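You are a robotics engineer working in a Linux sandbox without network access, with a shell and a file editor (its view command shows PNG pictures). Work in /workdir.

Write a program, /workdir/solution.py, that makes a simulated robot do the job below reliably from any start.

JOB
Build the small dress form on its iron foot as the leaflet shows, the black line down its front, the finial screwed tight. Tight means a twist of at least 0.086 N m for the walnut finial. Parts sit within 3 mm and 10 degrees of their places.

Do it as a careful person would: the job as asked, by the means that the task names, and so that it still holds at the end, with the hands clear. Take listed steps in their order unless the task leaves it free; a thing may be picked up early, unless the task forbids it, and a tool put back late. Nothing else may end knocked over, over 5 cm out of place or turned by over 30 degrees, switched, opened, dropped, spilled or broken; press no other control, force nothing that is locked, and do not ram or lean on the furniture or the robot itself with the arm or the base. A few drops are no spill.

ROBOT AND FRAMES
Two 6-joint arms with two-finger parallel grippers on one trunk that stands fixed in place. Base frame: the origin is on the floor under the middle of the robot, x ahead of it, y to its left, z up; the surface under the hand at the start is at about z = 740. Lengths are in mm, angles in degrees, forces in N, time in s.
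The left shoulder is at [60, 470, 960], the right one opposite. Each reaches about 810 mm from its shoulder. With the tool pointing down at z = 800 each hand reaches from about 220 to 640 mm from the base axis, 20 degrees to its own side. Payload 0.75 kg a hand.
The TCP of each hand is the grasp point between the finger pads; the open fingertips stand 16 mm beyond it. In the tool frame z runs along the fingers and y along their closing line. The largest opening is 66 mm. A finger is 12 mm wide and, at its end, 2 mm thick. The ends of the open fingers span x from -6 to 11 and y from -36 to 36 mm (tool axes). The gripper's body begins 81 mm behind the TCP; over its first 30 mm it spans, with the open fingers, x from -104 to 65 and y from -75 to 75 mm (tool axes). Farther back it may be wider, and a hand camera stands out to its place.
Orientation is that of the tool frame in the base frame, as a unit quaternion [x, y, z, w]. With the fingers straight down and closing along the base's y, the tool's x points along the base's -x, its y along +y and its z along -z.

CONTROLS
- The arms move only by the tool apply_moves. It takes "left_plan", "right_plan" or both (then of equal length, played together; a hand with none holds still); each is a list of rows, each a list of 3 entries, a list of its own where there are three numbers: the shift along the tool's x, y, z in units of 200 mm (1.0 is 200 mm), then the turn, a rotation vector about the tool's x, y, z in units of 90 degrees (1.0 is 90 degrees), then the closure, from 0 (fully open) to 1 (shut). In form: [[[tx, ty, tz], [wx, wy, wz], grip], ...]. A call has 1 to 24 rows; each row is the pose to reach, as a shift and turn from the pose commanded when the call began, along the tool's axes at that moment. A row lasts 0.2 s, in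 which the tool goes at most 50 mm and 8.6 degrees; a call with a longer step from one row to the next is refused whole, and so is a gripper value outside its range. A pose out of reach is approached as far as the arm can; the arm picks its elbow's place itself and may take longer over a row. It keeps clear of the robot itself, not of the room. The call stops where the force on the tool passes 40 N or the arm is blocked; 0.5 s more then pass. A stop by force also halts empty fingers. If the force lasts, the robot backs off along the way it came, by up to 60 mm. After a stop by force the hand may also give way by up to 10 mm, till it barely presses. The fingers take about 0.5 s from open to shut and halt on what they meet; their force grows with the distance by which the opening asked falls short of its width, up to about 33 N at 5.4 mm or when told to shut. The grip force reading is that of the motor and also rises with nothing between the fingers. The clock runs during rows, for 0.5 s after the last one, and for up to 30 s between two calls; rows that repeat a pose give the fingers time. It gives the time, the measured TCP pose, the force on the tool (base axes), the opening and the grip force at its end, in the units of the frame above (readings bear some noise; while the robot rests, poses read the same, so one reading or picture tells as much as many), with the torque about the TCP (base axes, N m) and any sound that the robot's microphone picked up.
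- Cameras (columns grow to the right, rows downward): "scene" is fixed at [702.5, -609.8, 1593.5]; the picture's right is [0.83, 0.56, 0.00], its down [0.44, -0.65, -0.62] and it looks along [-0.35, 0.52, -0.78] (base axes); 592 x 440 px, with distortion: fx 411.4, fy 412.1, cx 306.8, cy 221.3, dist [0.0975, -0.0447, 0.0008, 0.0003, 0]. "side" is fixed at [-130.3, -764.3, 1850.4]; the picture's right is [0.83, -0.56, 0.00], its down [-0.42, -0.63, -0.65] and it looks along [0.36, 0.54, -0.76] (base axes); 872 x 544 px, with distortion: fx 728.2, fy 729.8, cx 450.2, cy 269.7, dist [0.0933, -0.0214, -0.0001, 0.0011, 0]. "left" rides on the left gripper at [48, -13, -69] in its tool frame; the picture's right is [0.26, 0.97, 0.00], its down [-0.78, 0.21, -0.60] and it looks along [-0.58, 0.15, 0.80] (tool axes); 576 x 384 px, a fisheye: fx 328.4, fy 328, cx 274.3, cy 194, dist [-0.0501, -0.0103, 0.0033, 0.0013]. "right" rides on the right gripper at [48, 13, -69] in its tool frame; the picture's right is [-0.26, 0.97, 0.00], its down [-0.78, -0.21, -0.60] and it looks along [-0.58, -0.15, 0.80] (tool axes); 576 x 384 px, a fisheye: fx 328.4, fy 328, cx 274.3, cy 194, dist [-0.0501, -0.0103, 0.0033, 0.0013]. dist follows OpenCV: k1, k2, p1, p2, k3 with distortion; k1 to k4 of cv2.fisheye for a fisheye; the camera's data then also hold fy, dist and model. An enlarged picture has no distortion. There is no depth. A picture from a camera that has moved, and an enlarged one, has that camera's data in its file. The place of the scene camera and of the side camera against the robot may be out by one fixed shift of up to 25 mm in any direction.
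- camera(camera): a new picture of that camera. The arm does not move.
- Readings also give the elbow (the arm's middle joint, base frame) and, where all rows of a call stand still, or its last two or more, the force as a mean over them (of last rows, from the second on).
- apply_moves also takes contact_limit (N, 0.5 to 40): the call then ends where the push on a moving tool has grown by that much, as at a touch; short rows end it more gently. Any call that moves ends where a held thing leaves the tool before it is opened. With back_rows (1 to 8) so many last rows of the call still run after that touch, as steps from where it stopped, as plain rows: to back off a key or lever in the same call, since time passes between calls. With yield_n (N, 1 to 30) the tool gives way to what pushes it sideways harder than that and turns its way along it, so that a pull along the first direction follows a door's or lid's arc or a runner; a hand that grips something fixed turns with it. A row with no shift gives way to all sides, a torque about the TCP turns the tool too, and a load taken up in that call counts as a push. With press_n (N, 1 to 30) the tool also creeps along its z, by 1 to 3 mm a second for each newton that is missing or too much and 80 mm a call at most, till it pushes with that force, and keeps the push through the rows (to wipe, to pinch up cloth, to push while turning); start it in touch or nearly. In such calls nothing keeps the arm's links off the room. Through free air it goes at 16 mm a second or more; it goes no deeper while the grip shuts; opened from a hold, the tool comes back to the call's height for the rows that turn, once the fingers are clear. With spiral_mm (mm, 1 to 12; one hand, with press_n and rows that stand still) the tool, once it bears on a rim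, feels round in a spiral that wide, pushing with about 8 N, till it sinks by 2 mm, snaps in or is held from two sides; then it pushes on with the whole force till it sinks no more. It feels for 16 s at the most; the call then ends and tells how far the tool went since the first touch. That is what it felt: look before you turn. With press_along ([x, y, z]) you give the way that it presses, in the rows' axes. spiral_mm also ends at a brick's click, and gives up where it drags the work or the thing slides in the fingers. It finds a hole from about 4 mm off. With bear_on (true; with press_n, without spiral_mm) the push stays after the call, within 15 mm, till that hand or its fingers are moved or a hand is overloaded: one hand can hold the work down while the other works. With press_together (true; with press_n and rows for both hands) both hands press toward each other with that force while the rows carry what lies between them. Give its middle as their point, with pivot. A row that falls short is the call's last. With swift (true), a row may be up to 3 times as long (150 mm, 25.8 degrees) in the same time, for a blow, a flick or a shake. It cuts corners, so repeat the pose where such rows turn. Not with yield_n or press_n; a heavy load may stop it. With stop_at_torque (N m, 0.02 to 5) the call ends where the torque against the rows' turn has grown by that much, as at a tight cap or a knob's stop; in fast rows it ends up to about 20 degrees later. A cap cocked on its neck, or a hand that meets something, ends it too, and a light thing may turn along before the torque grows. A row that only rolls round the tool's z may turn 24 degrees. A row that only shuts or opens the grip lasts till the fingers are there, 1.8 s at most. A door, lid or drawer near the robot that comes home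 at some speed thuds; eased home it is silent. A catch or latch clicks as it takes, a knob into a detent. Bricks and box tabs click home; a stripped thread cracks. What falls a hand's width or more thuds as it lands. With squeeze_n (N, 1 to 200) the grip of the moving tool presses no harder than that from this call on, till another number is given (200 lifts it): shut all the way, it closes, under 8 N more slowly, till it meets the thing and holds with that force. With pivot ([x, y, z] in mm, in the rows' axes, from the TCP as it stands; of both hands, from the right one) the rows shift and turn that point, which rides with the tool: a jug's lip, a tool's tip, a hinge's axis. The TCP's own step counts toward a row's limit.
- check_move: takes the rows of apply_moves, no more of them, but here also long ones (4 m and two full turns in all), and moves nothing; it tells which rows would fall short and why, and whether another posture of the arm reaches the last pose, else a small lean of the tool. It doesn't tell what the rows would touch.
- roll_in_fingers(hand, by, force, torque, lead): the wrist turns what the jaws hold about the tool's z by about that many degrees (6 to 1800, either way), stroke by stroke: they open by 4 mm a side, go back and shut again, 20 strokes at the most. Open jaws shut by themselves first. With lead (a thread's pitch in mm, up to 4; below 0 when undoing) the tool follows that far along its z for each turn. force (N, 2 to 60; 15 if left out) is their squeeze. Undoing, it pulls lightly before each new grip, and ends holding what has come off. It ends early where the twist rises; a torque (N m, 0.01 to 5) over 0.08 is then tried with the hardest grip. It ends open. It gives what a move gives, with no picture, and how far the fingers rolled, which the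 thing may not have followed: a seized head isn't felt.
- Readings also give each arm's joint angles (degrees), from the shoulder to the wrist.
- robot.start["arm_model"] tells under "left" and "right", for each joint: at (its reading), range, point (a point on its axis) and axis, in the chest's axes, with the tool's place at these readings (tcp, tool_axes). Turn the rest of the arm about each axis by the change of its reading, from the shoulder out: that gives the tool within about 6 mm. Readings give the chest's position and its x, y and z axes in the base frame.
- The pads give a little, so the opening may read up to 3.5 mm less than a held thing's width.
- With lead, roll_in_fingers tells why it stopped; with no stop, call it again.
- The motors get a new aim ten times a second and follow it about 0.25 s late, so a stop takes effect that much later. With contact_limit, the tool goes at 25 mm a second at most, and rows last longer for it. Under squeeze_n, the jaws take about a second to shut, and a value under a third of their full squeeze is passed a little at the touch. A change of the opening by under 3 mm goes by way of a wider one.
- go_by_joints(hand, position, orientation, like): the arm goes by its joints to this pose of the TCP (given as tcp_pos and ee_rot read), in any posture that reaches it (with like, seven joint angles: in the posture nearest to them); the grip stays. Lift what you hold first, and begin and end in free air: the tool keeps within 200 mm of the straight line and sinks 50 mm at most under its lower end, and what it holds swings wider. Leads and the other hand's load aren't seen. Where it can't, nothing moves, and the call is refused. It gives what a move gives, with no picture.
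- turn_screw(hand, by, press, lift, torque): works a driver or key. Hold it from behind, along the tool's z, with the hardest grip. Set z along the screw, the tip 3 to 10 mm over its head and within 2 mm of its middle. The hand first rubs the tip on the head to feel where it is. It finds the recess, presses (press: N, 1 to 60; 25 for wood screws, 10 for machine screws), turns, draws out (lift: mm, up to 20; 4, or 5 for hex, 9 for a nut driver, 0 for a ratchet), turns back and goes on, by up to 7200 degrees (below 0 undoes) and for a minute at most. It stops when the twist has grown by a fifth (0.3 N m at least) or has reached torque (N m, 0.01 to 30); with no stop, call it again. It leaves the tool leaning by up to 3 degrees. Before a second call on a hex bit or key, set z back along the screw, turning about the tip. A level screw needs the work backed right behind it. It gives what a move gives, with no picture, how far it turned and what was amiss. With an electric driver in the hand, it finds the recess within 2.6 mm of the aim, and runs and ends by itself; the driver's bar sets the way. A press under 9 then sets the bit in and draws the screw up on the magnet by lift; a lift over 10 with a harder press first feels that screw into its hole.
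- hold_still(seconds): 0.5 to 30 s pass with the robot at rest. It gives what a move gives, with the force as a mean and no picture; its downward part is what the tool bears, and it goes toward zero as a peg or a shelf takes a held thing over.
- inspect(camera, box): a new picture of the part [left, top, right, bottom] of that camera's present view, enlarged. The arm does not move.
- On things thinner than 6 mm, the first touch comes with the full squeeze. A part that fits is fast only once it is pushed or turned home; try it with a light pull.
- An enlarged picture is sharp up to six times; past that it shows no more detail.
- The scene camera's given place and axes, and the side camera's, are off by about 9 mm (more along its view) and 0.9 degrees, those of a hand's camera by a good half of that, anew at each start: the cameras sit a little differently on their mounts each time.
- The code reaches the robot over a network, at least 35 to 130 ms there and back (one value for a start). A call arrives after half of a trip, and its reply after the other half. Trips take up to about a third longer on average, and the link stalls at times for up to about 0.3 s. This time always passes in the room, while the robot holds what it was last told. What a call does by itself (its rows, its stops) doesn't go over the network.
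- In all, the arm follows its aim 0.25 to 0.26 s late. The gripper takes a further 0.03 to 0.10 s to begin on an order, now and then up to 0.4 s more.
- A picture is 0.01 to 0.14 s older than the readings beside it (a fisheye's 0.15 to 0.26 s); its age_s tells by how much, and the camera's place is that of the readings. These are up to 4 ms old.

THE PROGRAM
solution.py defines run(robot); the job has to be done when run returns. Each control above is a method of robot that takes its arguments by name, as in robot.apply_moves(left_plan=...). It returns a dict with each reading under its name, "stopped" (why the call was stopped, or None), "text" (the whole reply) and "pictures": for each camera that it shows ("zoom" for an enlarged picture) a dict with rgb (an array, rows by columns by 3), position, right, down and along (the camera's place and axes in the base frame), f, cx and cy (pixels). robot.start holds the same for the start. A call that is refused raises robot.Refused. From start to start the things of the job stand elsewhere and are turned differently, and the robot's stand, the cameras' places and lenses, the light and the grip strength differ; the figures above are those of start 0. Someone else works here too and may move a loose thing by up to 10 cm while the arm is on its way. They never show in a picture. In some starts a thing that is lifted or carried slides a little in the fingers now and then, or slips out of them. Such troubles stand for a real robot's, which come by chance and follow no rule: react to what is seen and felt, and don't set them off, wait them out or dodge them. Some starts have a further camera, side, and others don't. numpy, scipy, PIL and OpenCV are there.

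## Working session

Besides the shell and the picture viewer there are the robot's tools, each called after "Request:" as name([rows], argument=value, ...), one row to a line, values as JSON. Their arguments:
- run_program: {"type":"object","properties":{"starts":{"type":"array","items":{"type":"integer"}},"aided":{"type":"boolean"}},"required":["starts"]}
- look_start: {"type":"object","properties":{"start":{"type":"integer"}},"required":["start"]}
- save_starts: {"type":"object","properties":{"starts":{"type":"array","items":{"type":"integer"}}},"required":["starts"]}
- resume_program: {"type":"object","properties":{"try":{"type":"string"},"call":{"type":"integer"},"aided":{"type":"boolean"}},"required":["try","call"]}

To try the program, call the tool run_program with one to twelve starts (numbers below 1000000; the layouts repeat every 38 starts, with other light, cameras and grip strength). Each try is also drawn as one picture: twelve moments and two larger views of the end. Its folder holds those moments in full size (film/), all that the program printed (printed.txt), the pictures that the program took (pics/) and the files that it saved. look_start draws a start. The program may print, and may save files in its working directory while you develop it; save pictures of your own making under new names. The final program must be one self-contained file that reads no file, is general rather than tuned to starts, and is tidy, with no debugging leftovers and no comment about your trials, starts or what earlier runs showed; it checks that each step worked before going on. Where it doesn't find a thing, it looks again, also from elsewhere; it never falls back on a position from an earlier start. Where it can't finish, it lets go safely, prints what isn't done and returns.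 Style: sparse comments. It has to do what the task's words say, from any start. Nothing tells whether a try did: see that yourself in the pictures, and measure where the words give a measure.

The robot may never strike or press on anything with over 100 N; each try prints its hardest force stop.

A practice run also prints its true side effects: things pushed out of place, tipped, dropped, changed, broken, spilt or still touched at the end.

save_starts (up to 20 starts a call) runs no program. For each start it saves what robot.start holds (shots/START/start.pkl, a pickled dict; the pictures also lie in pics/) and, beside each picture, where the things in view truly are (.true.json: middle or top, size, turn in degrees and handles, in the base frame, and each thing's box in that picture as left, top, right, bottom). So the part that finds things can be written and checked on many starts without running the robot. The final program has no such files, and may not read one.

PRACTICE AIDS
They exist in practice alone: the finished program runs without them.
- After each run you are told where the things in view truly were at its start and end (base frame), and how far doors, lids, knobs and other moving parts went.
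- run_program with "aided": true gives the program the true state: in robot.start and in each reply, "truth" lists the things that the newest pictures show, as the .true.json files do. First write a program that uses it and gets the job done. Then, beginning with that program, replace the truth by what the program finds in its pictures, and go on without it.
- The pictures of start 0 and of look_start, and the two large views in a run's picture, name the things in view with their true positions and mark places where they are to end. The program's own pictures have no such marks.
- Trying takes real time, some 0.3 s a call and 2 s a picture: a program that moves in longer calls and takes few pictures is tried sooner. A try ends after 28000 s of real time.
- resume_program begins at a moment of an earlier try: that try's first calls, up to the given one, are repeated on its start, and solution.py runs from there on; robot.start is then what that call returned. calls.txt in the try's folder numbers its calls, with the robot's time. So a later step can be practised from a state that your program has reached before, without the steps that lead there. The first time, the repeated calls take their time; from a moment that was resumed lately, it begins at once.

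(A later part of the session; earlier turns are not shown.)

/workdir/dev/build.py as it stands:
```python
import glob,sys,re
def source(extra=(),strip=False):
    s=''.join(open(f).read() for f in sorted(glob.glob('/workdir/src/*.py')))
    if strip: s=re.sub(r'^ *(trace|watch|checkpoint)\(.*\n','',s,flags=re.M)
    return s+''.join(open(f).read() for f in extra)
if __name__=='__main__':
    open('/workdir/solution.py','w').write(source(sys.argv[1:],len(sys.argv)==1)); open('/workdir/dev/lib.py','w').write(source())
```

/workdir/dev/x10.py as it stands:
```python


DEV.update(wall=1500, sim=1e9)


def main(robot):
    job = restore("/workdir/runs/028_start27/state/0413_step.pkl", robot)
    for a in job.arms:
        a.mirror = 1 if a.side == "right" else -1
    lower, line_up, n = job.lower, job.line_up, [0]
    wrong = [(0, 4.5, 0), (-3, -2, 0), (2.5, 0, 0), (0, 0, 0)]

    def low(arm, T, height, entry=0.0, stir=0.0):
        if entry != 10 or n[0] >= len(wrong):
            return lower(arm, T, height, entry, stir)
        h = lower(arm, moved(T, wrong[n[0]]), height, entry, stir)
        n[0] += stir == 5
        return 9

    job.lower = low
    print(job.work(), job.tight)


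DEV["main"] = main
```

```bash
cd /workdir && cat src/g_job.py
```

```text
# ---------------------------------------------------------------- the job

SHOULDER, WRIST = np.array([0, 1, 0, 0, 0, 0]), np.array([0, 0, 0, 1, 1, 1])
FINIAL_HOLD, STROKE, TIGHT = (1.0, 0.0, 22.5), (-160, 130), 0.086
KEY_PLAY, ROCKING = 30, (-16, 28, -21, 14, -7, 2)
MOST_STEPS, MOST_SETBACKS, MOST_STROKES = 100, 12, 12


class Job:
    def __init__(self, robot):
        self.robot = robot
        self.arms = [Arm(robot, "left"), Arm(robot, "right")]
        self.fixed = [Camera(robot, name) for name in ("scene", "side") if name in robot.start["pictures"]]
        self.bench = Bench(self.arms)
        self.plan = Planner(self.bench)
        self.kit = self.bench.kit
        self.built, self.made_room = 1, set()
        self.axis = self.thread_end = None
        self.measured = self.centred = self.tight = False

    def go(self, arm, target):
        """Takes an arm to a posture, or its tool to a pose."""
        q = arm.solve(target) if target is not None and target.ndim == 2 else target
        if q is None:
            raise Trouble(f"a pose is out of the {arm.side} arm's reach")
        arm.travel(self.plan.route(arm, q))

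    def park(self, arm):
        if np.abs(arm.aim - PARK)[:3].max() > 10:
            self.go(arm, np.r_[PARK[:5], arm.aim[5].clip(-60, 60)])

    # ------------------------------------------------------------ looking

    def survey(self):
        bench = self.bench
        for arm in self.arms:
            arm.reset(PARK)
        fits = []
        for camera in self.fixed:
            fits = fits or [fit for _, fit in bench.scan(camera.take((450, 0, bench.table), 650), self.kit[:1])]
        middle, views = best(fits).pose[1, 3] if fits else 0, []
        for arm, side in zip(self.arms, (1, -1)):
            for x, y, roll in ((380, 330, -40), (530, 300, 20), (510, 60, 80), (390, 80, 140)):
                point = np.array([x, middle + side * y, bench.table])
                q = self.plan.gaze(arm, point, 390, -side * roll)
                if q is not None:
                    arm.travel([q])
                    views.append(arm.camera.take(point, 235))
            arm.travel([np.r_[PARK[:5], arm.aim[5].clip(-60, 60)]])
        bench.digest(views)
        bench.find_leaflet(self.fixed)
        self.hunt(bench.missing())

    def hunt(self, parts, near=None):
        """Looks until those parts are found: round the given point, then from every camera all over the board."""
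        bench = self.bench
        spots = list(apply(bench.board.pose, [(x, y, 0) for y in (-360, -120, 120, 360) for x in (-110, 110)]))
        looks = [(camera, spot) for camera in (*self.fixed, None) for spot in spots]
        if near is not None:
            looks.sort(key=lambda look: norm(look[1] - near) + 200 * (look[0] is None))
            looks = [(camera, near) for camera in (None, *self.fixed)] + looks
        for camera, spot in looks:
            if all(part.pose is not None for part in parts):
                return
            view = camera.take(spot, 175) if camera else self.hover_view(spot)
            if view:
                hits = bench.scan(view, bench.missing(), 250)
                if near is not None and all(fit.quality < SURE for _, fit in hits):
                    hits += bench.scan(view, parts, 250, tumbled=True)
                sought = bench.missing()
                bench.adopt([(view, *hit) for hit in hits], 3 if near is None else 8)
                for part in sought:
                    if part.pose is not None and tilt_of(part.pose) > 0.1:
                        self.examine(part)
        for part in parts:
            part.missed_at = None

    def examine(self, part):
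        """A second, closer look at a part that does not seem to stand plainly on the board."""
        centre = part.centre
        view = self.hover_view(centre, 200, part.radius + 30)
        guesses = [part.pose] + [placed(T, part.middle, centre) for T in part.attitudes(True)]
        fit = self.bench.spot(view, part, guesses, 25, (10, 10, 15, 8, 8, 10))
        trace("examine", _looked(self, (view, fit), view and view.camera, part, part.pose))
        if fit:
            self.bench.note(view, part, fit)
        elif view:
            self.refute(part)

    def hover_view(self, point, distance=330, radius=180):
        arm = min(self.arms, key=lambda a: norm(a.shoulder - point))
        self.park(self.plan.other(arm))
        q = self.plan.gaze(arm, point, distance, aside=30)
        if q is None:
            return None
        arm.closure = 0.0
        self.go(arm, q)
        return arm.camera.take(point, radius)

    def look_at(self, camera, part, T, radius=14, doubt=(6, 6, 6, 5, 5, 10), blockers=()):
        """A close look at a part that should be near pose T: the view and the fit, if any."""
        view = camera.take(apply(T, part.middle), part.radius + radius + 4)
        yaws = range(0, 360, 15) if part.keyed and part.round else (0, 12, -12, 180) if part.keyed else (0,)
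        return view, self.bench.spot(view, part, [T @ spin(yaw) for yaw in yaws], radius, doubt, blockers)

    def check_load(self, arm):
        """Measures how the held part sits in the fingers."""
        if arm.empty:
            raise Trouble(f"the {arm.load.name} is not in the fingers")
        tilt = 0.1 if arm.load.name == "finial" else 3  # It is too like a ball to show a tilt.
        fit = (self.look_at(arm.camera, arm.load, arm.load_pose, 9, (3, 3, 3, tilt, tilt, 2 * tilt))[1]
               or self.look_at(arm.camera, arm.load, arm.load_pose, 22, [10] * 3 + [3 * tilt] * 3)[1])
        if fit:
            arm.grip = inv(fit.pose) @ arm.tool
        return fit

    # ------------------------------------------------------------ handling

    def close_on(self, arm, part, grip):
        """Looks at a part from just above it, goes down and shuts the fingers on it."""
        self.park(self.plan.other(arm))
        arm.closure = 0.0
        self.go(arm, standoff(arm, part.pose @ grip.pose))
        planned = part.pose
        view, fit = self.look_at(arm.camera, part, planned)
        if not fit:
            self.refute(part)
            raise Trouble(f"the {part.name} is not where it was")
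        self.bench.note(view, part, fit)
        trace("afloat", part.name, fit.afloat)
        if part.round:
            grip.pose = spin(-turn_of(inv(planned) @ part.pose)[2]) @ grip.pose
        tool = part.pose @ grip.pose
        if (norm(gap(planned, part.pose)[0]) > 8 or norm(gap(arm.tool, tool)[1]) > 8) \
                and self.plan.reaches(arm, part.pose, grip, self.bench.standing(part), stretch=True) is None:
            raise Trouble(f"the {part.name} lies differently")
        arm.closure = 1 - grip.opening / OPENING
        arm.glide(backed(tool, 26), 20)
        arm.learn()
        for _ in range(3):
            arm.glide(tool, 9)
            arm.learn()
            if norm(gap(arm.tool, tool)[0] * [1, 1, 1.5]) < 2.2:
                break
        arm.shut()
        arm.aim = arm.joints

    def lose(self, part, near):
        self.bench.forget(part)
        part.last_seen = np.r_[near[:2], self.bench.table]

    def refute(self, part):
        part.missed_at = part.centre
        self.lose(part, part.centre if part.last_seen is None else part.last_seen)

    def pick(self, arm, part, grip):
        self.close_on(arm, part, grip)
        held = inv(arm.tool) @ part.pose
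        arm.load, arm.grip = part, inv(placed(inv(grip.pose), grip.point, apply(held, grip.point) * [1, 0, 1]))
        self.lose(part, part.centre)
        if arm.empty:
            raise Trouble(f"the fingers missed the {part.name}")
        arm.glide(moved(arm.tool, UP * 35 - heading(arm.aim[0]) * 6), 18, 0)

    def put(self, arm, T):
        self.go(arm, moved(T @ arm.grip, UP * 30 - heading(arm.ik(T @ arm.grip)[0]) * 5))
        planned = arm.grip
        self.check_load(arm)
        shift, turn = gap(planned, arm.grip)
        if norm(shift) > 9 or norm(turn) > 10:
            raise Trouble(f"the {arm.load.name} has shifted in the fingers")
        if arm.solve(raised(T, 8) @ arm.grip) is None:
            arm.grip = planned
        arm.glide(raised(T, 8) @ arm.grip)
        arm.learn()
        arm.glide(raised(T, -1.5) @ arm.grip, 5)
        part = arm.load
        self.release(arm, T)
        if part.slab and tilt_of(T) > 10:
            self.lose(part, part.centre)

    def release(self, arm, T, clear=STANDOFF):
        part, arm.load = arm.load, None
        part.pose = T
        arm.open(arm.width + 14)
        arm.aim = arm.joints
        arm.glide(backed(arm.tool, clear), 15, 0)
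        arm.open()
        arm.learn()

    def relocate(self, part, for_later=False):
        """Brings a part to where the builder can take it, or else makes room for that."""
        plan, wanted = self.plan, part
        move = plan.relocation(part, for_later) or for_later and plan.relocation(part, False)
        if not move:
            spot, size = (plan.dock, 50) if plan.within_reach(part, self.bench.standing(part)) else (part.centre, 70)
            loose = [p for p in self.kit[self.built:]
                     if p is not part and p.pose is not None and (part, p) not in self.made_room]
            for other in sorted(loose, key=lambda p: across(p.centre, spot)):
                if not move and across(other.centre, spot) < size + other.half.mean():
                    self.made_room.add((wanted, other))
                    part, move = other, plan.relocation(other, True)
        if not move:
            plan.berth = max(plan.berth - 13, 4)
            self.examine(wanted)
            raise Trouble(f"no arm can bring the {wanted.name} within reach")
        self.carry(part, *move)

    def carry(self, part, arm, grip, T):
        planned = grip.pose
        self.pick(arm, part, grip)
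        self.put(arm, T @ planned @ inv(grip.pose))
        if arm.astray:
            arm.reset(arm.joints)

    def slide_foot(self):
        """The foot is too heavy to lift: it is drawn along the board by its boss."""
        foot, plan, arm = self.kit[0], self.plan, self.plan.builder
        grip = plan.hauling_grip()
        self.close_on(arm, foot, grip)
        path = plan.haul(grip)
        self.lose(foot, (foot.centre + plan.site[:3, 3]) / 2)
        arm.follow(path)
        arm.follow([arm.joints])
        arm.load = foot
        self.release(arm, plan.site)
        view, fit = self.look_at(arm.camera, foot, foot.pose, 25)
        if not fit:
            self.lose(foot, foot.last_seen)
            raise Trouble("the foot did not come along")
        self.bench.note(view, foot, fit)

    # ------------------------------------------------------------ joining

    @property
    def top(self):
        return self.kit[self.built - 1]

    def seat(self):
        return raised(self.top.pose, self.top.height)

    def restack(self, T):
        """Sets the poses of the built parts from that of the top one."""
        upright = levelled(T) if self.top.keyed else self.plan.site
        T = placed(upright, UP * self.top.top, apply(T, UP * self.top.top))
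        if self.built == 1 or across(self.axis, T[:3, 3]) > 6:
            self.axis = T[:3, 3]
        for k in reversed(range(self.built)):
            self.kit[k].pose = self.plan.site = T
            T = raised(T, -self.kit[k - 1].height)
        self.measured = True

    def see_top(self, roll=None):
        """The pose of the top part as the builder sees it, from where it is or from above with the wrist so rolled."""
        arm, top = self.plan.builder, self.top
        if roll is not None:
            arm.closure = 0.0
            point = top.pose[:3, 3] + UP * (top.top + 40)
            self.go(arm, hinge("z", bearing(point - arm.shoulder) - roll, point) @ hinge("y", 180))
        _, fit = self.look_at(arm.camera, top, top.pose, 14, (4, 4, 4, 2.5, 2.5, 6))
        return fit.pose if fit and tilt_of(fit.pose) < 20 else None

    def miss_top(self):
        top, self.built = self.top, max(self.built - 1, 1)
        self.lose(top, top.centre)
        raise Trouble(f"the {top.name} is not in its place")

    def measure_stack(self):
        """The first time, two opposite looks also tell just where the camera sits beside the wrist's axis."""
        arm, top = self.plan.builder, self.top
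        self.park(self.plan.other(arm))
        roll = math.copysign(90, arm.aim[5])
        looks = (T for r in (roll, -roll) if (T := self.see_top(r)) is not None)
        seen = list(itertools.islice(looks, 1 if self.centred else 2))
        if not seen:
            self.miss_top()
        half = (apply(seen[0], UP * top.height) - apply(seen[-1], UP * top.height)) * [0.5, 0.5, 0]
        trace("centred", half)
        arm.camera.mount[:3, 3] += half @ arm.tool[:3, :3]
        self.centred |= len(seen) == 2
        self.restack(moved(seen[-1], half))

    def nudge(self, arm, T, height):
        """The turns of shoulder and wrist that bring the held part to a height over pose T. The other joints have
        too much friction for small moves."""
        here, steps = arm.load_pose, np.eye(6)[[1, 3, 4, 5]]
        rates = [np.concatenate(gap(here, arm.fk(arm.joints + step) @ inv(arm.grip)))[[0, 1, 2, 5]] for step in steps]
        miss = np.concatenate(gap(here, raised(T, height)))[[0, 1, 2, 5]]
        return np.linalg.solve(np.transpose(rates), miss).clip(-4, 4) @ steps

    def line_up(self, arm, T, entry):
        """Sets the wrist so that lowering the shoulder alone will bring the held part onto the peg."""
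        arm.relax()
        arm.follow([arm.aim + self.nudge(arm, T, entry) * WRIST], 0)

    def lower(self, arm, T, height, entry=0.0, stir=0.0):
        """Sinks the held part by the shoulder, the wrist aiming it at the axis at the height of entry.
        Stirring works it down the peg's chamfer."""
        turns = self.nudge(arm, T, entry)
        goal = np.where(SHOULDER, arm.joints + self.nudge(arm, T, height), arm.aim)
        goal = np.where(WRIST, arm.joints + turns, goal)
        circles = [goal + WRIST * (self.nudge(arm, moved(T, stir * heading(a), UP * 0.7 * stir * heading(1.5 * a)[1]),
                                              entry) - turns) for a in range(0, 600, 60) if stir]
        arm.follow([*np.linspace(arm.aim, goal, 9 if entry and not stir else 4)[1:], *circles, goal], 0)
        trace("lower", height, stir, *gap(T, arm.load_pose))
        return arm.load_pose[2, 3] - T[2, 3]

    def see_past_load(self, arm, T, radius=3):
        """The fit of the top part near pose T, where it shows beside the held one."""
        return self.look_at(arm.camera, self.top, T, radius, (2, 2, 0.3, 0.3, 0.3, 1),
                            [(arm.load.solids[0], arm.load_pose, 1.0)])[1]

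    def has_caught(self, arm, seat):
        """Lifts the finial a little and sways it: if the thread has taken it, the ring comes along."""
        height = self.lower(arm, seat, arm.load_pose[2, 3] - seat[2, 3] + 7.5, 14)
        side, places = arm.tool[:3, 1], []
        for sway in (-2.5, 2.5):
            self.line_up(arm, moved(seat, side * sway), height)
            if fit := self.see_past_load(arm, raised(self.top.pose, 1), 7):
                places.append(side @ (fit.pose - arm.load_pose / 2)[:3, 3])
        trace("caught?", np.diff(places))
        return len(places) == 2 and places[1] > places[0] + 0.5

    def engage(self, arm):
        """Feels the held part onto the peg or stud, with so little force that a miss does no harm."""
        part, top = arm.load, self.top
        entry = 10 if part.name == "finial" else top.top - top.height
        on_stud = part.name in ("ring", "finial")
        turn = spin(on_stud * (arm.ik(self.seat() @ arm.grip)[5] - arm.aim[5].clip(-90, 90)))
        self.go(arm, raised(self.seat() @ turn, entry + 24) @ arm.grip)
        for dx, dy in ((0, 0), (0, 0), (1.5, 0), (-1.5, 0), (0, 1.5), (0, -1.5)):
            arm.glide(raised(self.seat() @ turn, entry + 12) @ arm.grip, 7)
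            arm.learn()
            if not self.check_load(arm) or tilt_of(arm.load_pose) > 20 \
                    or finger_ends(arm.grip, arm.width)[:, 2].min() < -1.5:
                raise Trouble(f"the {part.name} has shifted in the fingers")
            if part.name == "finial" and (fit := self.see_past_load(arm, top.pose)):
                top.pose = placed(top.pose, UP * top.top, apply(fit.pose, UP * top.top))
            aim = moved(self.seat() @ turn, (dx, dy, 0))
            if arm.solve(aim @ arm.grip) is None:
                raise Trouble(f"the {part.name} cannot be seated as it is held")
            arm.glide(raised(aim, entry + 4) @ arm.grip, 4, 0)
            self.line_up(arm, aim, entry)
            for depth, stir in ((5, 0), (6, 3), (9, 5)):
                if self.lower(arm, aim, entry - depth, entry, stir) < entry - 3:
                    self.check_load(arm)
                    trace("engaged?", *gap(aim, arm.load_pose))
                    if tilt_of(arm.load_pose) > 6:
                        break
                    if arm.load_pose[2, 3] - aim[2, 3] < entry - 2.8:
                        return aim
            watch(self, "missed")
            if part.name == "finial" and self.has_caught(arm, aim):
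                return aim
            arm.glide(raised(arm.tool, 16))
            arm.learn()
        raise Trouble(f"the {part.name} does not go on")

    def press_home(self, arm, seat):
        if arm.load.name == "ring":
            arm.glide(raised(seat, 4) @ arm.grip, 3, 0)
        self.lower(arm, seat, -1)
        height = self.lower(arm, seat, -9)
        if height < -6:
            raise Trouble(f"nothing bears the {arm.load.name}")
        if height > 1.8:
            self.lower(arm, seat, -16, stir=3)
        arm.relax()
        arm.follow([arm.aim], 0)

    def mount(self, part, grip):
        arm = self.plan.builder
        if part.name == "finial":
            grip.pose = placed(grip.pose, FINIAL_HOLD, (0, 0, 0))
        for _ in range(3):
            self.pick(arm, part, grip)
            if part.name == "neck":
                self.find_socket(arm)
            seat = self.engage(arm)
            if part.name == "finial":
                return self.start_thread(arm, seat)
            self.press_home(arm, seat)
            self.built += 1
            self.release(arm, seat, 42)
            T = next((T for roll in (None, 90, -90) if (T := self.see_top(roll)) is not None), None)
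            trace("SEATED", part.name, *(gap(seat, T) if T is not None else ["NOT SEEN"]))
            if T is not None and T[2, 3] - seat[2, 3] < 3.2 and tilt_of(T) < 5:
                return self.restack(T)
            self.built -= 1
            part.pose = T
            if T is None:
                self.lose(part, seat[:3, 3])
                break
        raise Trouble(f"the {part.name} did not stay in its place")

    def find_socket(self, arm):
        """Has the other hand look at the held neck from below, since only its socket tells its front."""
        other, underside = self.plan.other(arm), make_neck_underside()
        self.go(arm, self.plan.display(arm))
        T = arm.load_pose
        for distance in (190, 150, 215):
            self.go(other, self.plan.gaze(other, T[:3, 3], distance, slants=range(140, 110, -6)))
            view = other.camera.take(T[:3, 3], 48)
            fit = self.bench.spot(view, underside, [T @ spin(yaw) for yaw in range(0, 360, 10)], 22,
                                  blockers=[(FINGER, F, 1.0) for F in finger_poses(arm.tool, arm.width)])
            fit = fit and best(Fit(view, underside, fit.pose @ spin(yaw), [2] * 6) for yaw in range(0, 360, 15))
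            trace("socket", _looked(self, (view, fit), other.camera, underside, T))
            if fit and fit.quality > SURE:
                arm.grip = spin(-yaw_of(inv(T) @ fit.pose)) @ arm.grip
                return self.park(other)
        self.park(other)
        raise Trouble("the neck's socket is not to be seen")

    # ------------------------------------------------------------ screwing

    def start_thread(self, arm, seat):
        self.lower(arm, seat, 3, 5)
        arm.relax()
        arm.follow([arm.aim], 0)
        self.built, self.thread_end = self.built + 1, seat[2, 3]
        self.top.pose, arm.load = arm.load_pose, None
        arm.roll(min(120, 160 - arm.command[5]))
        self.screw(arm)

    def regrip(self, arm):
        """Takes the finial with the wrist wound back and its axis on the stud's, since the form tips at a light push.
        Tells how far the finial has yet to go."""
        arm.open(46)
        arm.roll(STROKE[0] - arm.command[5])
        T = self.see_top()
        if T is None:
            raise Trouble("the finial is not between the fingers")
        T = self.top.pose = placed(spin(0), self.top.middle, apply(T, self.top.middle))
        arm.grip = placed(levelled(inv(T) @ arm.tool, -UP), FINIAL_HOLD, (0, 0, 0))
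        for _ in range(2):
            if tilt_of(arm.load_pose) > 1.5 or abs(arm.load_pose[2, 3] - T[2, 3]) > 1.5:
                arm.glide(T @ arm.grip, 8)
                arm.learn()
        self.line_up(arm, T, arm.load_pose[2, 3] - T[2, 3])
        arm.shut()
        if arm.width < 20:
            self.miss_top()
        return T[2, 3] - self.thread_end

    def run_down(self, arm):
        """Turns the finial until it begins to bear. Tells the twist that the wrist's own friction shows."""
        drags = []
        for _ in range(MOST_STROKES):
            pace = 22 if self.regrip(arm) > 1.3 else 5
            for _ in range(3):
                arm.roll(np.ptp(STROKE) / 3, pace, stop_at_torque=0.06)
                trace("twist %.2f" % arm.twist, arm.motors[5], arm.width)
                if arm.astray or len(drags) > 2 and arm.twist > np.median(drags) + 0.08:
                    return np.median(drags) if len(drags) > 2 else 0.04
                drags.append(arm.twist)
        raise Trouble("the finial's thread does not take")

    def see_shoulders(self, arm, expected):
        """How far the shoulders, which the held finial half hides, stand off the foot's axis and turned against it."""
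        shoulder = self.kit[-4]
        view = arm.camera.take(shoulder.centre, shoulder.radius + 12)
        guesses = [shoulder.pose @ spin(expected + yaw) for yaw in (0, 6, -6, 12, -12)]
        fit = self.bench.spot(view, shoulder, guesses, 8, (3, 3, 1, 1, 1, 10), needed=0.7 * FOUND)
        trace("shoulders", _looked(self, (view, fit), arm.camera, shoulder, guesses[0]))
        if not fit or abs(more := yaw_of(inv(guesses[0]) @ fit.pose)) > 16:
            return np.zeros(3), expected
        beyond_play = min(expected + more + 1.1 * KEY_PLAY, 0)  # By this much the foot itself has turned.
        shoulder.pose = shoulder.pose @ spin(beyond_play)
        return (apply(fit.pose, shoulder.middle) - self.axis).clip(-4, 4) * [1, 1, 0], expected + more - beyond_play

    def straighten(self, arm, drag):
        """Tightening turns every key to the end of its play. Rocking within that play straightens the black line.
        Only the wrist moves, so that the neck is not lifted off its peg."""
        for expected in (-KEY_PLAY, 0, 0):
            shift, turn = self.see_shoulders(arm, expected)
            trace("askew", shift, turn)
            if norm(shift) < 1.6 and abs(turn) < 4:
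                return
            arm.roll(1.3 * turn, 4)
            arm.send([arm.command + self.nudge(arm, moved(arm.load_pose, -shift), 0) * WRIST])
            for rock in ROCKING:
                arm.roll(rock, 4)
                if arm.twist < -drag - TIGHT:
                    raise Trouble("the finial may have come loose")

    def screw(self, arm):
        drag, twists = self.run_down(arm), [0.0] * 3
        while np.mean(twists[-3:]) < 1.65 * TIGHT and len(twists) < 20:
            arm.roll(2.5)
            twists.append(arm.twist - drag)
        trace("twists", np.array(twists) * 100, drag * 100)
        reached = np.convolve(twists, np.ones(3) / 3).max()
        if reached > TIGHT:
            self.straighten(arm, drag)
        arm.open(46)
        self.free_hand(arm)
        T = self.see_top()
        trace("final", T is not None and T[:3, 3] - [*self.axis[:2], self.thread_end])
        if T is None or not -4 < T[2, 3] - self.thread_end < 2 or reached < 1.2 * TIGHT:
            raise Trouble("the finial is not tight on the ring")
        self.tight = True

    # ------------------------------------------------------------ the whole

    def step(self):
        plan, foot, part = self.plan, self.kit[0], self.kit[min(self.built, len(self.kit) - 1)]
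        if self.bench.leaflet.pose is None:
            self.survey()
        for missing in self.bench.missing():
            if missing in (foot, part) or missing.last_seen is not None:
                self.hunt([missing], missing.last_seen)
            if missing.pose is None and missing in (foot, part):
                raise Trouble(f"the {missing.name} is not to be seen")
            missing.last_seen = None
        if plan.site is None:
            plan.choose_site()
        if self.built == 1 and (blocker := plan.in_the_way()):
            self.relocate(blocker, for_later=True)
        elif plan.foot_astray():
            self.slide_foot()
        elif not self.measured:
            self.measure_stack()
        elif part is self.top:
            self.screw(plan.builder)
        elif grip := plan.mounting_grip(part, part.pose):
            self.mount(part, grip)
        else:
            self.relocate(part)

    def free_hand(self, arm):
        """After a mishap: gets clear, and lays down what the fingers still hold."""
        arm.relax()
        if arm.astray or arm.closure > 0:
            if not arm.load:
                arm.open(arm.width + 14)
            if arm.solve(backed(arm.tool, 45)) is not None:
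                with contextlib.suppress(Trouble):
                    arm.glide(backed(arm.tool, 45))
        if arm.load and arm.empty:
            self.lose(arm.load, arm.tool[:3, 3])
            arm.load, arm.astray = None, True
        if arm.astray:
            arm.reset(arm.joints)
        if arm.load:
            grip = Grip(arm.load.middle, 0, 0, arm.width)
            grip.pose = arm.grip
            settings = (self.plan.settings(arm, arm.load, [grip], arm.load_pose, upright=u) for u in (True, False))
            for _, T in itertools.chain(*settings):
                return self.put(arm, T)
            raise Trouble(f"there is no place for the {arm.load.name}")

    def work(self):
        """Takes step after step, recovering from mishaps, and tells the last one."""
        setbacks, reason, unsettled = [], "too many steps", False
        for _ in range(MOST_STEPS):
            try:
                for arm in self.arms * unsettled:
                    self.free_hand(arm)
                unsettled = False
                if self.tight or setbacks.count(self.built) > MOST_SETBACKS:
                    for arm in self.arms:
                        self.park(arm)
                    break
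                checkpoint(self, "step")
                self.step()
            except (Trouble, self.robot.Refused) as trouble:
                trace("TROUBLE", trouble)
                print(f"Setback: {trouble}.")
                setbacks.append(self.built)
                reason, unsettled, self.measured = trouble, True, False
        return reason


def run(robot):
    job = Job(robot)
    reason = job.work()
    if job.tight:
        print("The dress form is built and its finial is tight.")
    else:
        left = [f"the {part.name} is not on" for part in job.kit[job.built:]] or ["the finial is not tight"]
        print(f"Not done: {', '.join(left)} ({reason}).")
```

```bash
cd /workdir && sed -i 's/^def main(robot):$/def main(robot):\n    globals()["checkpoint"] = lambda *a: None/' dev/x10.py && python3 dev/build.py dev/hooks.py dev/x7.py dev/x9.py dev/x10.py && cat dev/x7.py dev/x9.py
```

```text
def _truth(job, tag):
    seen = {}
    for name in ("scene", job.plan.builder.side):
        t = job.robot.camera(camera=name).get("truth", [])
        t = t["things"] if isinstance(t, dict) and "things" in t else t
        if isinstance(t, dict):
            t = [x for v in t.values() for x in (v["things"] if isinstance(v, dict) else v)]
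        for thing in t:
            seen[thing["name"]] = thing
    out = {}
    for p in job.kit:
        n = [k for k in seen if k.replace(" section", "").endswith(p.name)]
        if n:
            out[p.name] = seen[n[0]]["centre"][:2] + [seen[n[0]].get("yaw")]
    trace("TRUTH", tag, dict(out, axis=job.axis[:2].round(1).tolist(), top=job.kit[0].pose[:2, 3].round(1).tolist()))


_wrap(Job, "screw", lambda s, r, arm: _truth(s, "end"), lambda s, arm: _truth(s, "before"))
_wrap(Job, "straighten", None, lambda s, arm, drag: _truth(s, "wound"))


def _things(job, names):
    seen = {}
    for name in names:
        t = job.robot.camera(camera=name).get("truth", [])
        t = t["things"] if isinstance(t, dict) and "things" in t else t
        if isinstance(t, dict):
            t = [x for v in t.values() for x in (v["things"] if isinstance(v, dict) else v)]
        for thing in t:
            seen[thing["name"]] = thing
    return seen


def _fin(job, r, arm, *a, **k):
    if arm.load and arm.load.name == "finial":
        seen = _things(job, [arm.side])
        trace("FIN", arm.load_pose[:3, 3], "ring", job.top.pose[:3, 3], "w", arm.width,
              [(n[-6:], t["centre"], t.get("tilt")) for n, t in seen.items() if n.endswith(("finial", "ring"))])


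for _n in ("lower", "line_up", "pick"):
    _wrap(Job, _n, _fin)
```

Request:
resume_program(try="028_start27", call=413, aided=true)

```text
start 27: the program ran to its end; ended at 811 s after 171 calls; force stops 0; side effects: none; picture: runs/031_start27/film.png
truly, at the start (base frame, mm): black iron foot middle [578.0, 100.0, 763.0], turned -113.0 degrees; walnut column middle [332.0, 274.0, 781.0], turned -99.0 degrees; walnut hem plate middle [603.0, 380.0, 760.0], turned -1.0 degrees; linen hem section middle [486.0, -315.0, 763.0], turned -133.0 degrees; linen hip section middle [464.0, 280.0, 765.0], turned -90.0 degrees; linen belly section middle [376.0, 41.0, 765.0], turned -86.0 degrees; linen waist section middle [395.0, 366.0, 765.0], turned 5.0 degrees; linen rib section middle [334.0, -135.0, 765.0], turned 1.0 degrees; linen bust section middle [367.0, 446.0, 765.0], turned 171.0 degrees; linen shoulder section middle [481.0, -66.0, 765.0], turned 99.0 degrees; linen neck middle [621.0, -29.0, 769.0], turned 69.0 degrees; silver neck ring middle [379.0, -308.0, 751.0], turned 90.0 degrees; walnut finial middle [414.0, 127.0, 761.0], turned -148.0 degrees; dress form work board middle [462.0, 90.0, 744.0], turned -90.0 degrees
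truly, at the end (base frame, mm): black iron foot middle [447.0, 245.0, 763.0], turned -114.0 degrees; walnut column middle [447.0, 245.0, 801.0], turned -114.0 degrees; walnut hem plate middle [448.0, 244.0, 835.0], turned -113.0 degrees; linen hem section middle [449.0, 244.0, 853.0], turned -114.0 degrees; linen hip section middle [449.0, 244.0, 877.0], turned -115.0 degrees; linen belly section middle [448.0, 244.0, 901.0], turned -113.0 degrees; linen waist section middle [447.0, 245.0, 925.0], turned -112.0 degrees; linen rib section middle [444.0, 247.0, 949.0], turned -112.0 degrees; linen bust section middle [443.0, 248.0, 973.0], turned -112.0 degrees; linen shoulder section middle [445.0, 247.0, 997.0], turned -113.0 degrees; linen neck middle [447.0, 246.0, 1024.0], turned -113.0 degrees; silver neck ring middle [447.0, 245.0, 1029.0], turned -95.0 degrees; walnut finial middle [447.0, 246.0, 1047.0], turned -157.0 degrees
too many steps True
```

```bash
cd /workdir && grep -E "caught|FIN|TROUBLE|STOP|engaged|SOUND" runs/031_start27/log.txt | cut -c1-230
```

```text
 608.8 c8 FIN [423.6  74.2 781.7] ring [ 452.4  248.  1025.5] w 24.4 [('k ring', [450.0, 245.0, 1029.0], 0), ('finial', [418.0, 72.0, 795.0], 0)]
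 616.0 c15 FIN [ 451.4  249.  1051.8] ring [ 452.3  248.  1025.5] w 24.4 [('k ring', [450.0, 245.0, 1029.0], 0), ('finial', [449.0, 247.0, 1064.0], 1)]
 618.4 c17 FIN [ 454.1  252.  1044. ] ring [ 452.3  248.  1025.5] w 24.4 [('k ring', [450.0, 247.0, 1029.0], 1), ('finial', [452.0, 249.0, 1057.0], 2)]
 621.8 c19 FIN [ 453.5  252.  1043.8] ring [ 452.3  248.  1025.5] w 24.4 [('k ring', [449.0, 246.0, 1029.0], 1), ('finial', [451.0, 249.0, 1056.0], 2)]
 625.2 c21 FIN [ 453.   252.8 1042.9] ring [ 452.3  248.  1025.5] w 24.4 [('k ring', [449.0, 246.0, 1029.0], 1), ('finial', [451.0, 250.0, 1056.0], 2)]
 627.6 c23 FIN [ 450.6  250.1 1046.4] ring [ 452.3  248.  1025.5] w 24.4 [('k ring', [449.0, 246.0, 1029.0], 0), ('finial', [448.0, 248.0, 1060.0], 3)]
 628.4 c25 FIN [ 450.1  248.3 1046.5] ring [ 452.3  248.  1025.5] w 24.4 [('k ring', [449.0, 246.0, 1029.0], 0), ('finial', [448.0, 246.0, 1060.0], 4)]
 629.3 c28 FIN [ 453.5  249.3 1046.5] ring [ 452.3  248.  1025.5] w 24.4 [('k ring', [449.0, 246.0, 1029.0], 0), ('finial', [451.0, 247.0, 1060.0], 3)]
 629.3 c29 caught? [-0.7]
 633.7 c36 FIN [ 450.7  249.3 1049.8] ring [ 451.7  248.7 1025.4] w 24.4 [('k ring', [449.0, 246.0, 1029.0], 0), ('finial', [448.0, 247.0, 1063.0], 3)]
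 636.1 c38 FIN [ 449.5  247.3 1043.4] ring [ 451.7  248.7 1025.4] w 24.4 [('k ring', [449.0, 246.0, 1029.0], 0), ('finial', [447.0, 245.0, 1057.0], 3)]
 639.5 c40 FIN [ 449.9  245.9 1043.5] ring [ 451.7  248.7 1025.4] w 24.4 [('k ring', [449.0, 244.0, 1029.0], 0), ('finial', [447.0, 244.0, 1056.0], 4)]
 643.0 c42 FIN [ 449.6  247.1 1039.7] ring [ 451.7  248.7 1025.4] w 24.4 [('k ring', [447.0, 244.0, 1029.0], 2), ('finial', [447.0, 245.0, 1053.0], 2)]
 645.4 c44 FIN [ 450.9  248.4 1046.8] ring [ 451.7  248.7 1025.4] w 24.4 [('k ring', [448.0, 246.0, 1037.0], 2), ('finial', [448.0, 246.0, 1060.0], 2)]
 646.3 c46 FIN [ 449.6  247.8 1046.9] ring [ 451.7  248.7 1025.4] w 24.4 [('k ring', [447.0, 245.0, 1037.0], 2), ('finial', [447.0, 246.0, 1060.0], 3)]
 647.2 c49 FIN [ 454.5  249.8 1046.7] ring [ 451.7  248.7 1025.4] w 24.4 [('k ring', [452.0, 247.0, 1036.0], 2), ('finial', [451.0, 247.0, 1060.0], 2)]
 647.2 c50 caught? [2.8]
 649.7 c52 FIN [ 452.1  249.2 1039.4] ring [ 451.7  248.7 1025.4] w 24.4 [('k ring', [449.0, 247.0, 1029.0], 2), ('finial', [449.0, 247.0, 1053.0], 2)]
 773.6 c132 STOPPED apply_moves stopped in row 14 (left hand): the torque grew by the amount asked; the commanded pose is now the measured one
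```

```bash
cd /workdir && python3 dev/build.py dev/hooks.py && grep -n "wall=" solution.py | head
```

```text
2025:DEV = dict(t=0.0, calls=0, n=0, watch=False, log=None, t0=time.time(), wall=3000, sim=1500, moves=[])
```

Request:
run_program(starts=[20,58,96,65])

```text
start 20: the program ran to its end; ended at 808 s after 552 calls; force stops 0; side effects: none; picture: runs/032_start20/film.png
truly, at the start (base frame, mm): black iron foot middle [522.0, -10.0, 763.0], turned -90.0 degrees; walnut column middle [527.0, 306.0, 781.0], turned -21.0 degrees; walnut hem plate middle [610.0, 190.0, 760.0], turned 38.0 degrees; linen hem section middle [364.0, -320.0, 765.0], turned -90.0 degrees; linen hip section middle [464.0, 180.0, 765.0], turned -90.0 degrees; linen belly section middle [567.0, -261.0, 765.0], turned -143.0 degrees; linen waist section middle [410.0, 376.0, 765.0], turned 45.0 degrees; linen rib section middle [462.0, -413.0, 763.0], turned -165.0 degrees; linen bust section middle [364.0, 127.0, 765.0], turned 22.0 degrees; linen shoulder section middle [452.0, -152.0, 765.0], turned -4.0 degrees; linen neck middle [647.0, -99.0, 760.0], turned 118.0 degrees; silver neck ring middle [633.0, -19.0, 751.0], turned 12.0 degrees; walnut finial middle [333.0, 33.0, 761.0], turned -25.0 degrees; dress form work board middle [462.0, -10.0, 744.0], turned -90.0 degrees
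truly, at the end (base frame, mm): black iron foot middle [425.0, -210.0, 763.0], turned -92.0 degrees; walnut column middle [425.0, -210.0, 801.0], turned -91.0 degrees; walnut hem plate middle [427.0, -210.0, 835.0], turned -89.0 degrees; linen hem section middle [428.0, -210.0, 853.0], turned -90.0 degrees; linen hip section middle [428.0, -210.0, 877.0], turned -90.0 degrees; linen belly section middle [427.0, -210.0, 901.0], turned -89.0 degrees; linen waist section middle [426.0, -210.0, 925.0], turned -90.0 degrees; linen rib section middle [423.0, -210.0, 949.0], turned -88.0 degrees; linen bust section middle [422.0, -210.0, 973.0], turned -88.0 degrees; linen shoulder section middle [425.0, -210.0, 997.0], turned -89.0 degrees; linen neck middle [427.0, -210.0, 1024.0], turned -89.0 degrees; silver neck ring middle [426.0, -210.0, 1029.0], turned -14.0 degrees; walnut finial middle [427.0, -210.0, 1047.0], turned -70.0 degrees
The dress form is built and its finial is tight.

start 58: the program ran to its end; ended at 854 s after 557 calls; force stops 0; side effects: none; picture: runs/032_start58/film.png
truly, at the start (base frame, mm): black iron foot middle [522.0, -10.0, 763.0], turned -90.0 degrees; walnut column middle [527.0, 306.0, 781.0], turned -21.0 degrees; walnut hem plate middle [610.0, 190.0, 760.0], turned 38.0 degrees; linen hem section middle [364.0, -320.0, 765.0], turned -90.0 degrees; linen hip section middle [464.0, 180.0, 765.0], turned -90.0 degrees; linen belly section middle [567.0, -261.0, 765.0], turned -143.0 degrees; linen waist section middle [410.0, 376.0, 765.0], turned 45.0 degrees; linen rib section middle [462.0, -413.0, 763.0], turned -165.0 degrees; linen bust section middle [364.0, 127.0, 765.0], turned 22.0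 degrees; linen shoulder section middle [452.0, -152.0, 765.0], turned -4.0 degrees; linen neck middle [647.0, -99.0, 760.0], turned 118.0 degrees; silver neck ring middle [633.0, -19.0, 751.0], turned 12.0 degrees; walnut finial middle [333.0, 33.0, 761.0], turned -25.0 degrees; dress form work board middle [462.0, -10.0, 744.0], turned -90.0 degrees
truly, at the end (base frame, mm): black iron foot middle [425.0, -210.0, 763.0], turned -91.0 degrees; walnut column middle [425.0, -210.0, 801.0], turned -90.0 degrees; walnut hem plate middle [427.0, -209.0, 835.0], turned -90.0 degrees; linen hem section middle [428.0, -209.0, 853.0], turned -92.0 degrees; linen hip section middle [428.0, -209.0, 877.0], turned -92.0 degrees; linen belly section middle [427.0, -209.0, 901.0], turned -91.0 degrees; linen waist section middle [426.0, -209.0, 925.0], turned -91.0 degrees; linen rib section middle [423.0, -209.0, 949.0], turned -90.0 degrees; linen bust section middle [422.0, -209.0, 973.0], turned -89.0 degrees; linen shoulder section middle [425.0, -209.0, 997.0], turned -89.0 degrees; linen neck middle [427.0, -209.0, 1024.0], turned -88.0 degrees; silver neck ring middle [427.0, -209.0, 1029.0], turned -49.0 degrees; walnut finial middle [427.0, -209.0, 1047.0], turned -77.0 degrees
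The dress form is built and its finial is tight.

start 96: the program ran to its end; ended at 772 s after 474 calls; force stops 0; side effects: none; picture: runs/032_start96/film.png
truly, at the start (base frame, mm): black iron foot middle [522.0, -10.0, 763.0], turned -90.0 degrees; walnut column middle [527.0, 306.0, 781.0], turned -21.0 degrees; walnut hem plate middle [610.0, 190.0, 760.0], turned 38.0 degrees; linen hem section middle [364.0, -320.0, 765.0], turned -90.0 degrees; linen hip section middle [464.0, 180.0, 765.0], turned -90.0 degrees; linen belly section middle [567.0, -261.0, 765.0], turned -143.0 degrees; linen waist section middle [410.0, 376.0, 765.0], turned 45.0 degrees; linen rib section middle [462.0, -413.0, 763.0], turned -165.0 degrees; linen bust section middle [364.0, 127.0, 765.0], turned 22.0 degrees; linen shoulder section middle [452.0, -152.0, 765.0], turned -4.0 degrees; linen neck middle [647.0, -99.0, 760.0], turned 118.0 degrees; silver neck ring middle [633.0, -19.0, 751.0], turned 12.0 degrees; walnut finial middle [333.0, 33.0, 761.0], turned -25.0 degrees; dress form work board middle [462.0, -10.0, 744.0], turned -90.0 degrees
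truly, at the end (base frame, mm): black iron foot middle [425.0, -214.0, 763.0], turned -92.0 degrees; walnut column middle [425.0, -214.0, 801.0], turned -92.0 degrees; walnut hem plate middle [426.0, -214.0, 835.0], turned -91.0 degrees; linen hem section middle [426.0, -213.0, 853.0], turned -91.0 degrees; linen hip section middle [427.0, -213.0, 877.0], turned -91.0 degrees; linen belly section middle [426.0, -212.0, 901.0], turned -91.0 degrees; linen waist section middle [424.0, -212.0, 925.0], turned -91.0 degrees; linen rib section middle [422.0, -212.0, 949.0], turned -91.0 degrees; linen bust section middle [421.0, -212.0, 973.0], turned -91.0 degrees; linen shoulder section middle [424.0, -212.0, 997.0], turned -92.0 degrees; linen neck middle [426.0, -212.0, 1024.0], turned -93.0 degrees; silver neck ring middle [634.0, -19.0, 751.0], turned 12.0 degrees; walnut finial middle [333.0, 33.0, 761.0], turned -25.0 degrees
Setback: the shoulder is not where it was.
Setback: the fingers missed the ring.
Setback: no arm can bring the ring within reach.
Setback: no arm can bring the ring within reach.
Setback: no arm can bring the ring within reach.
Setback: no arm can bring the ring within reach.
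Setback: no arm can bring the ring within reach.
Setback: no arm can bring the ring within reach.
Setback: no arm can bring the ring within reach.
Setback: no arm can bring the ring within reach.
Setback: no arm can bring the ring within reach.
Setback: no arm can bring the ring within reach.
Setback: no arm can bring the ring within reach.
Setback: no arm can bring the ring within reach.
Not done: the ring is not on, the finial is not on (no arm can bring the ring within reach).

start 65: the program ran to its end; ended at 850 s after 548 calls; force stops 0; side effects: none; picture: runs/032_start65/film.png
truly, at the start (base frame, mm): black iron foot middle [578.0, 100.0, 763.0], turned -113.0 degrees; walnut column middle [332.0, 274.0, 781.0], turned -99.0 degrees; walnut hem plate middle [603.0, 380.0, 760.0], turned -1.0 degrees; linen hem section middle [486.0, -315.0, 763.0], turned -133.0 degrees; linen hip section middle [464.0, 280.0, 765.0], turned -90.0 degrees; linen belly section middle [376.0, 41.0, 765.0], turned -86.0 degrees; linen waist section middle [395.0, 366.0, 765.0], turned 5.0 degrees; linen rib section middle [334.0, -135.0, 765.0], turned 1.0 degrees; linen bust section middle [367.0, 446.0, 765.0], turned 171.0 degrees; linen shoulder section middle [481.0, -66.0, 765.0], turned 99.0 degrees; linen neck middle [621.0, -29.0, 769.0], turned 69.0 degrees; silver neck ring middle [379.0, -308.0, 751.0], turned 90.0 degrees; walnut finial middle [414.0, 127.0, 761.0], turned -148.0 degrees; dress form work board middle [462.0, 90.0, 744.0], turned -90.0 degrees
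truly, at the end (base frame, mm): black iron foot middle [463.0, 287.0, 763.0], turned -113.0 degrees; walnut column middle [463.0, 288.0, 801.0], turned -113.0 degrees; walnut hem plate middle [465.0, 287.0, 835.0], turned -113.0 degrees; linen hem section middle [465.0, 287.0, 853.0], turned -115.0 degrees; linen hip section middle [465.0, 287.0, 877.0], turned -117.0 degrees; linen belly section middle [465.0, 287.0, 901.0], turned -117.0 degrees; linen waist section middle [463.0, 288.0, 925.0], turned -118.0 degrees; linen rib section middle [460.0, 290.0, 949.0], turned -118.0 degrees; linen bust section middle [459.0, 290.0, 973.0], turned -117.0 degrees; linen shoulder section middle [462.0, 289.0, 997.0], turned -117.0 degrees; linen neck middle [463.0, 288.0, 1024.0], turned -117.0 degrees; silver neck ring middle [463.0, 287.0, 1029.0], turned 92.0 degrees; walnut finial middle [463.0, 288.0, 1047.0], turned 67.0 degrees
Setback: a move stopped in row 7 (left hand): the held thing left the tool; the commanded pose is now the measured one.
Setback: a move stopped in row 9 (right hand): the held thing left the tool; the commanded pose is now the measured one.
The dress form is built and its finial is tight.
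```

```bash
cd /workdir && grep -nE "ring|TROUBLE|site" runs/032_start96/log.txt | cut -c1-200 | head -60; echo; grep -nE "ring|TROUBLE|site" runs/032_start20/log.txt | cut -c1-200 | head -20;  echo; grep -nE "ring|TROUBLE|site" runs/032_start58/log.txt | cut -c1-200 | head -20
```

```text
12:  43.2 c36 scan 10 side ring q0.67 t27 [ 777. -407.  751.];
13:  61.9 c38 look 11 right ring NONE
15:  61.9 c39 scan 12 side ring q0.61 t28 [ 258. -491.  753.];
16:  66.5 c41 look 13 right ring q0.54 s1.00 [ -9.8 -22.3  14.5] [39.  63.1 76.9]
18:  66.5 c41 hunted [('ring', (array([ 249.7, -524.2,  757.6]), 93))]
32:  66.5 c41   ring [ 249.7 -524.2  757.6] 73.6 93.3
36:  66.5 c41 site right [ 431.7 -208.1  749.8] [403.8 -33.3 749.8]
39:  70.7 c43 TROUBLE the shoulder is not where it was
222: 619.6 c405 == TAKE ring right grip(z5 y-209 l0 o21) [ 249.7 -524.2  757.6]
223: 629.0 c408 look 77 right ring q0.65 s0.79 [ -8.1 -20.9   7.1] [-15.9   4.4   1.5]
224: 629.0 c408 afloat ring 8.8
226: 633.4 c411 TROUBLE the fingers missed the ring
230: 638.9 c416 scan 81 scene ring q0.62 t70 [ 695. -123.  757.]; ring q0.72 t105 [ 354. -415.  809.]; ring q0.62 t71 [ 690. -128.  762.];
231: 644.9 c418 look 82 right ring q0.68 s1.00 [  1.6  14.  -13.3] [ -1.9 -30.9 -26.9]
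233: 644.9 c418 hunted [('ring', (array([ 698.4, -107.3,  741.4]), 84))]
236: 654.1 c422 look 84 right ring q0.81 s0.71 [23.9  4.6 14.8] [  6.1 -12.7   1.7]
238: 654.1 c422 TROUBLE no arm can bring the ring within reach
241: 662.9 c426 look 86 right ring q0.79 s0.97 [ 3.3  1.  13. ] [ 1.9 -0.1  3.5]
243: 662.9 c426 TROUBLE no arm can bring the ring within reach
246: 674.0 c431 look 88 right ring q0.69 s1.00 [-2.4 11.5 19.3] [ -15.7   40.  -158.3]
248: 674.0 c431 TROUBLE no arm can bring the ring within reach
251: 685.3 c436 look 90 right ring NONE
253: 685.3 c436 TROUBLE no arm can bring the ring within reach
254: 687.3 c438 scan 91 right ring q0.83 t26 [633. -20. 747.]; ring q0.83 t26 [633. -20. 747.];
255: 696.8 c441 look 92 right ring q0.93 s1.00 [-1.  -0.7  1.8] [-0.5  1.4  1.1]
257: 696.8 c441 hunted [('ring', (array([632.3, -20.3, 748.2]), 28))]
260: 705.5 c445 look 94 right ring q0.95 s1.00 [-0.1 -0.5  1.1] [-0.1 -0.1 -0.1]
262: 705.5 c445 TROUBLE no arm can bring the ring within reach
265: 714.2 c449 look 96 right ring q0.94 s1.00 [-0.9 -0.   0.9] [ 0.   0.1 -0.1]
267: 714.2 c449 TROUBLE no arm can bring the ring within reach
270: 723.1 c453 look 98 right ring q0.94 s1.00 [-0.6 -0.8  0.8] [-0.3  0.  -0.3]
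272: 723.1 c453 TROUBLE no arm can bring the ring within reach
275: 731.8 c457 look 100 right ring q0.93 s1.00 [-0.5  0.5 -0.2] [ 0.1 -0.  -0. ]
277: 731.8 c457 TROUBLE no arm can bring the ring within reach
280: 740.6 c461 look 102 right ring q0.94 s1.00 [ 0.4 -0.7  1.3] [-0.2 -0.  -0.5]
282: 740.6 c461 TROUBLE no arm can bring the ring within reach
285: 749.4 c465 look 104 right ring q0.94 s1.00 [-0.8 -0.5  0.9] [-0.2  0.  -0.4]
287: 749.4 c465 TROUBLE no arm can bring the ring within reach
290: 758.2 c469 look 106 right ring q0.94 s1.00 [-0.4 -0.3  0.9] [ 0.1 -0.   0.2]
292: 758.2 c469 TROUBLE no arm can bring the ring within reach
295: 766.9 c473 look 108 right ring q0.94 s1.00 [-0.  -0.5  1.2] [ 0.5 -0.1  0.8]
297: 766.9 c473 TROUBLE no arm can bring the ring within reach

16:  40.5 c25   ring [635.3 -18.4 747.5] -0.9 27.7
20:  40.5 c25 site right [ 432.9 -204.1  750. ] [404.6 -29.3 750. ]
38: 108.0 c62 == TAKE ring right grip(z12 y29 l75 o37) [635.3 -18.4 747.5]
39: 112.2 c64 look 7 right ring q0.91 s1.00 [-2.6 -1.4  2.3] [-3.8  0.8 -5.5]
40: 112.2 c64 afloat ring 4.1
43: 121.4 c71 look 8 right ring q0.98 s0.84 [-2.9  0.9  0.8] [ 0.5  1.1 -0.7]
44: 132.5 c78 scan 9 right ring q0.93 t0 [ 506. -335.  755.];
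45: 132.5 c78 hunted [('ring', (array([ 505.8, -334.6,  750. ]), 0))]
214: 602.6 c407 == TAKE ring right grip(z9 y-3 l0 o53) [ 505.8 -334.6  750. ]
215: 610.1 c410 look 67 right ring q0.91 s1.00 [-0.5  0.8  0.1] [-0.1 -0.3  0.4]
216: 610.1 c410 afloat ring 0.3
218: 619.6 c417 look 68 right ring q0.96 s0.78 [-0.1 -0.2  0.9] [-0.5 -0.4 -0.4]
220: 624.0 c421 look 69 right ring q0.95 s0.78 [-0. -0. -0.] [-0.1  0.1 -0. ]
224: 632.0 c429 look 70 right ring q0.89 s1.00 [-0.5 -1.1  0.2] [ 0.4 -0.3 -0.1]
225: 632.0 c429 SEATED ring [-0.5 -1.1  0.2] [ 0.4 -0.3 -0.1]
231: 648.0 c441 look 73 right ring q0.94 s0.67 [ 0.1  0.2 -0. ] [ 0. -0.  0.]

16:  41.8 c25   ring [632.  -19.4 748.8] 0.1 29.1
20:  41.8 c25 site right [ 432.1 -204.2  749.8] [403.9 -29.5 749.8]
33:  90.1 c52 == TAKE ring right grip(z12 y28 l69 o53) [632.  -19.4 748.8]
34:  94.1 c54 look 5 right ring q0.81 s1.00 [-0.1 -0.9  1. ] [-2.1 -0.8 -2.6]
35:  94.1 c54 afloat ring 2.3
38: 106.2 c62 look 6 right ring q0.90 s0.83 [-2.8  2.6  1.3] [-0.8 -0.8  0.1]
39: 117.0 c69 scan 7 right ring q0.89 t0 [ 506. -339.  758.];
40: 117.0 c69 hunted [('ring', (array([ 506.5, -338.7,  751.1]), 0))]
215: 635.6 c414 == TAKE ring right grip(z9 y-5 l0 o53) [ 506.5 -338.7  751.1]
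216: 643.3 c417 look 67 right ring q0.92 s1.00 [ 0.1 -0.3  0.2] [-0.2 -0.5 -0.5]
217: 643.3 c417 afloat ring 0.5
219: 654.6 c425 look 68 right ring q0.93 s0.77 [-0.6  0.   0.6] [ 0.1 -0.2 -0.1]
221: 659.2 c429 look 69 right ring q0.98 s0.77 [-0. -0.  0.] [-0.1  0.2  0. ]
225: 668.2 c437 look 70 right ring q0.89 s0.86 [1.3 0.5 0.5] [ 0.3 -0.7 -0.3]
226: 668.2 c437 SEATED ring [1.3 0.5 0.5] [ 0.3 -0.7 -0.3]
232: 683.3 c447 look 73 right ring q0.93 s0.67 [0.2 0.  0. ] [-0. -0. -0.]
```

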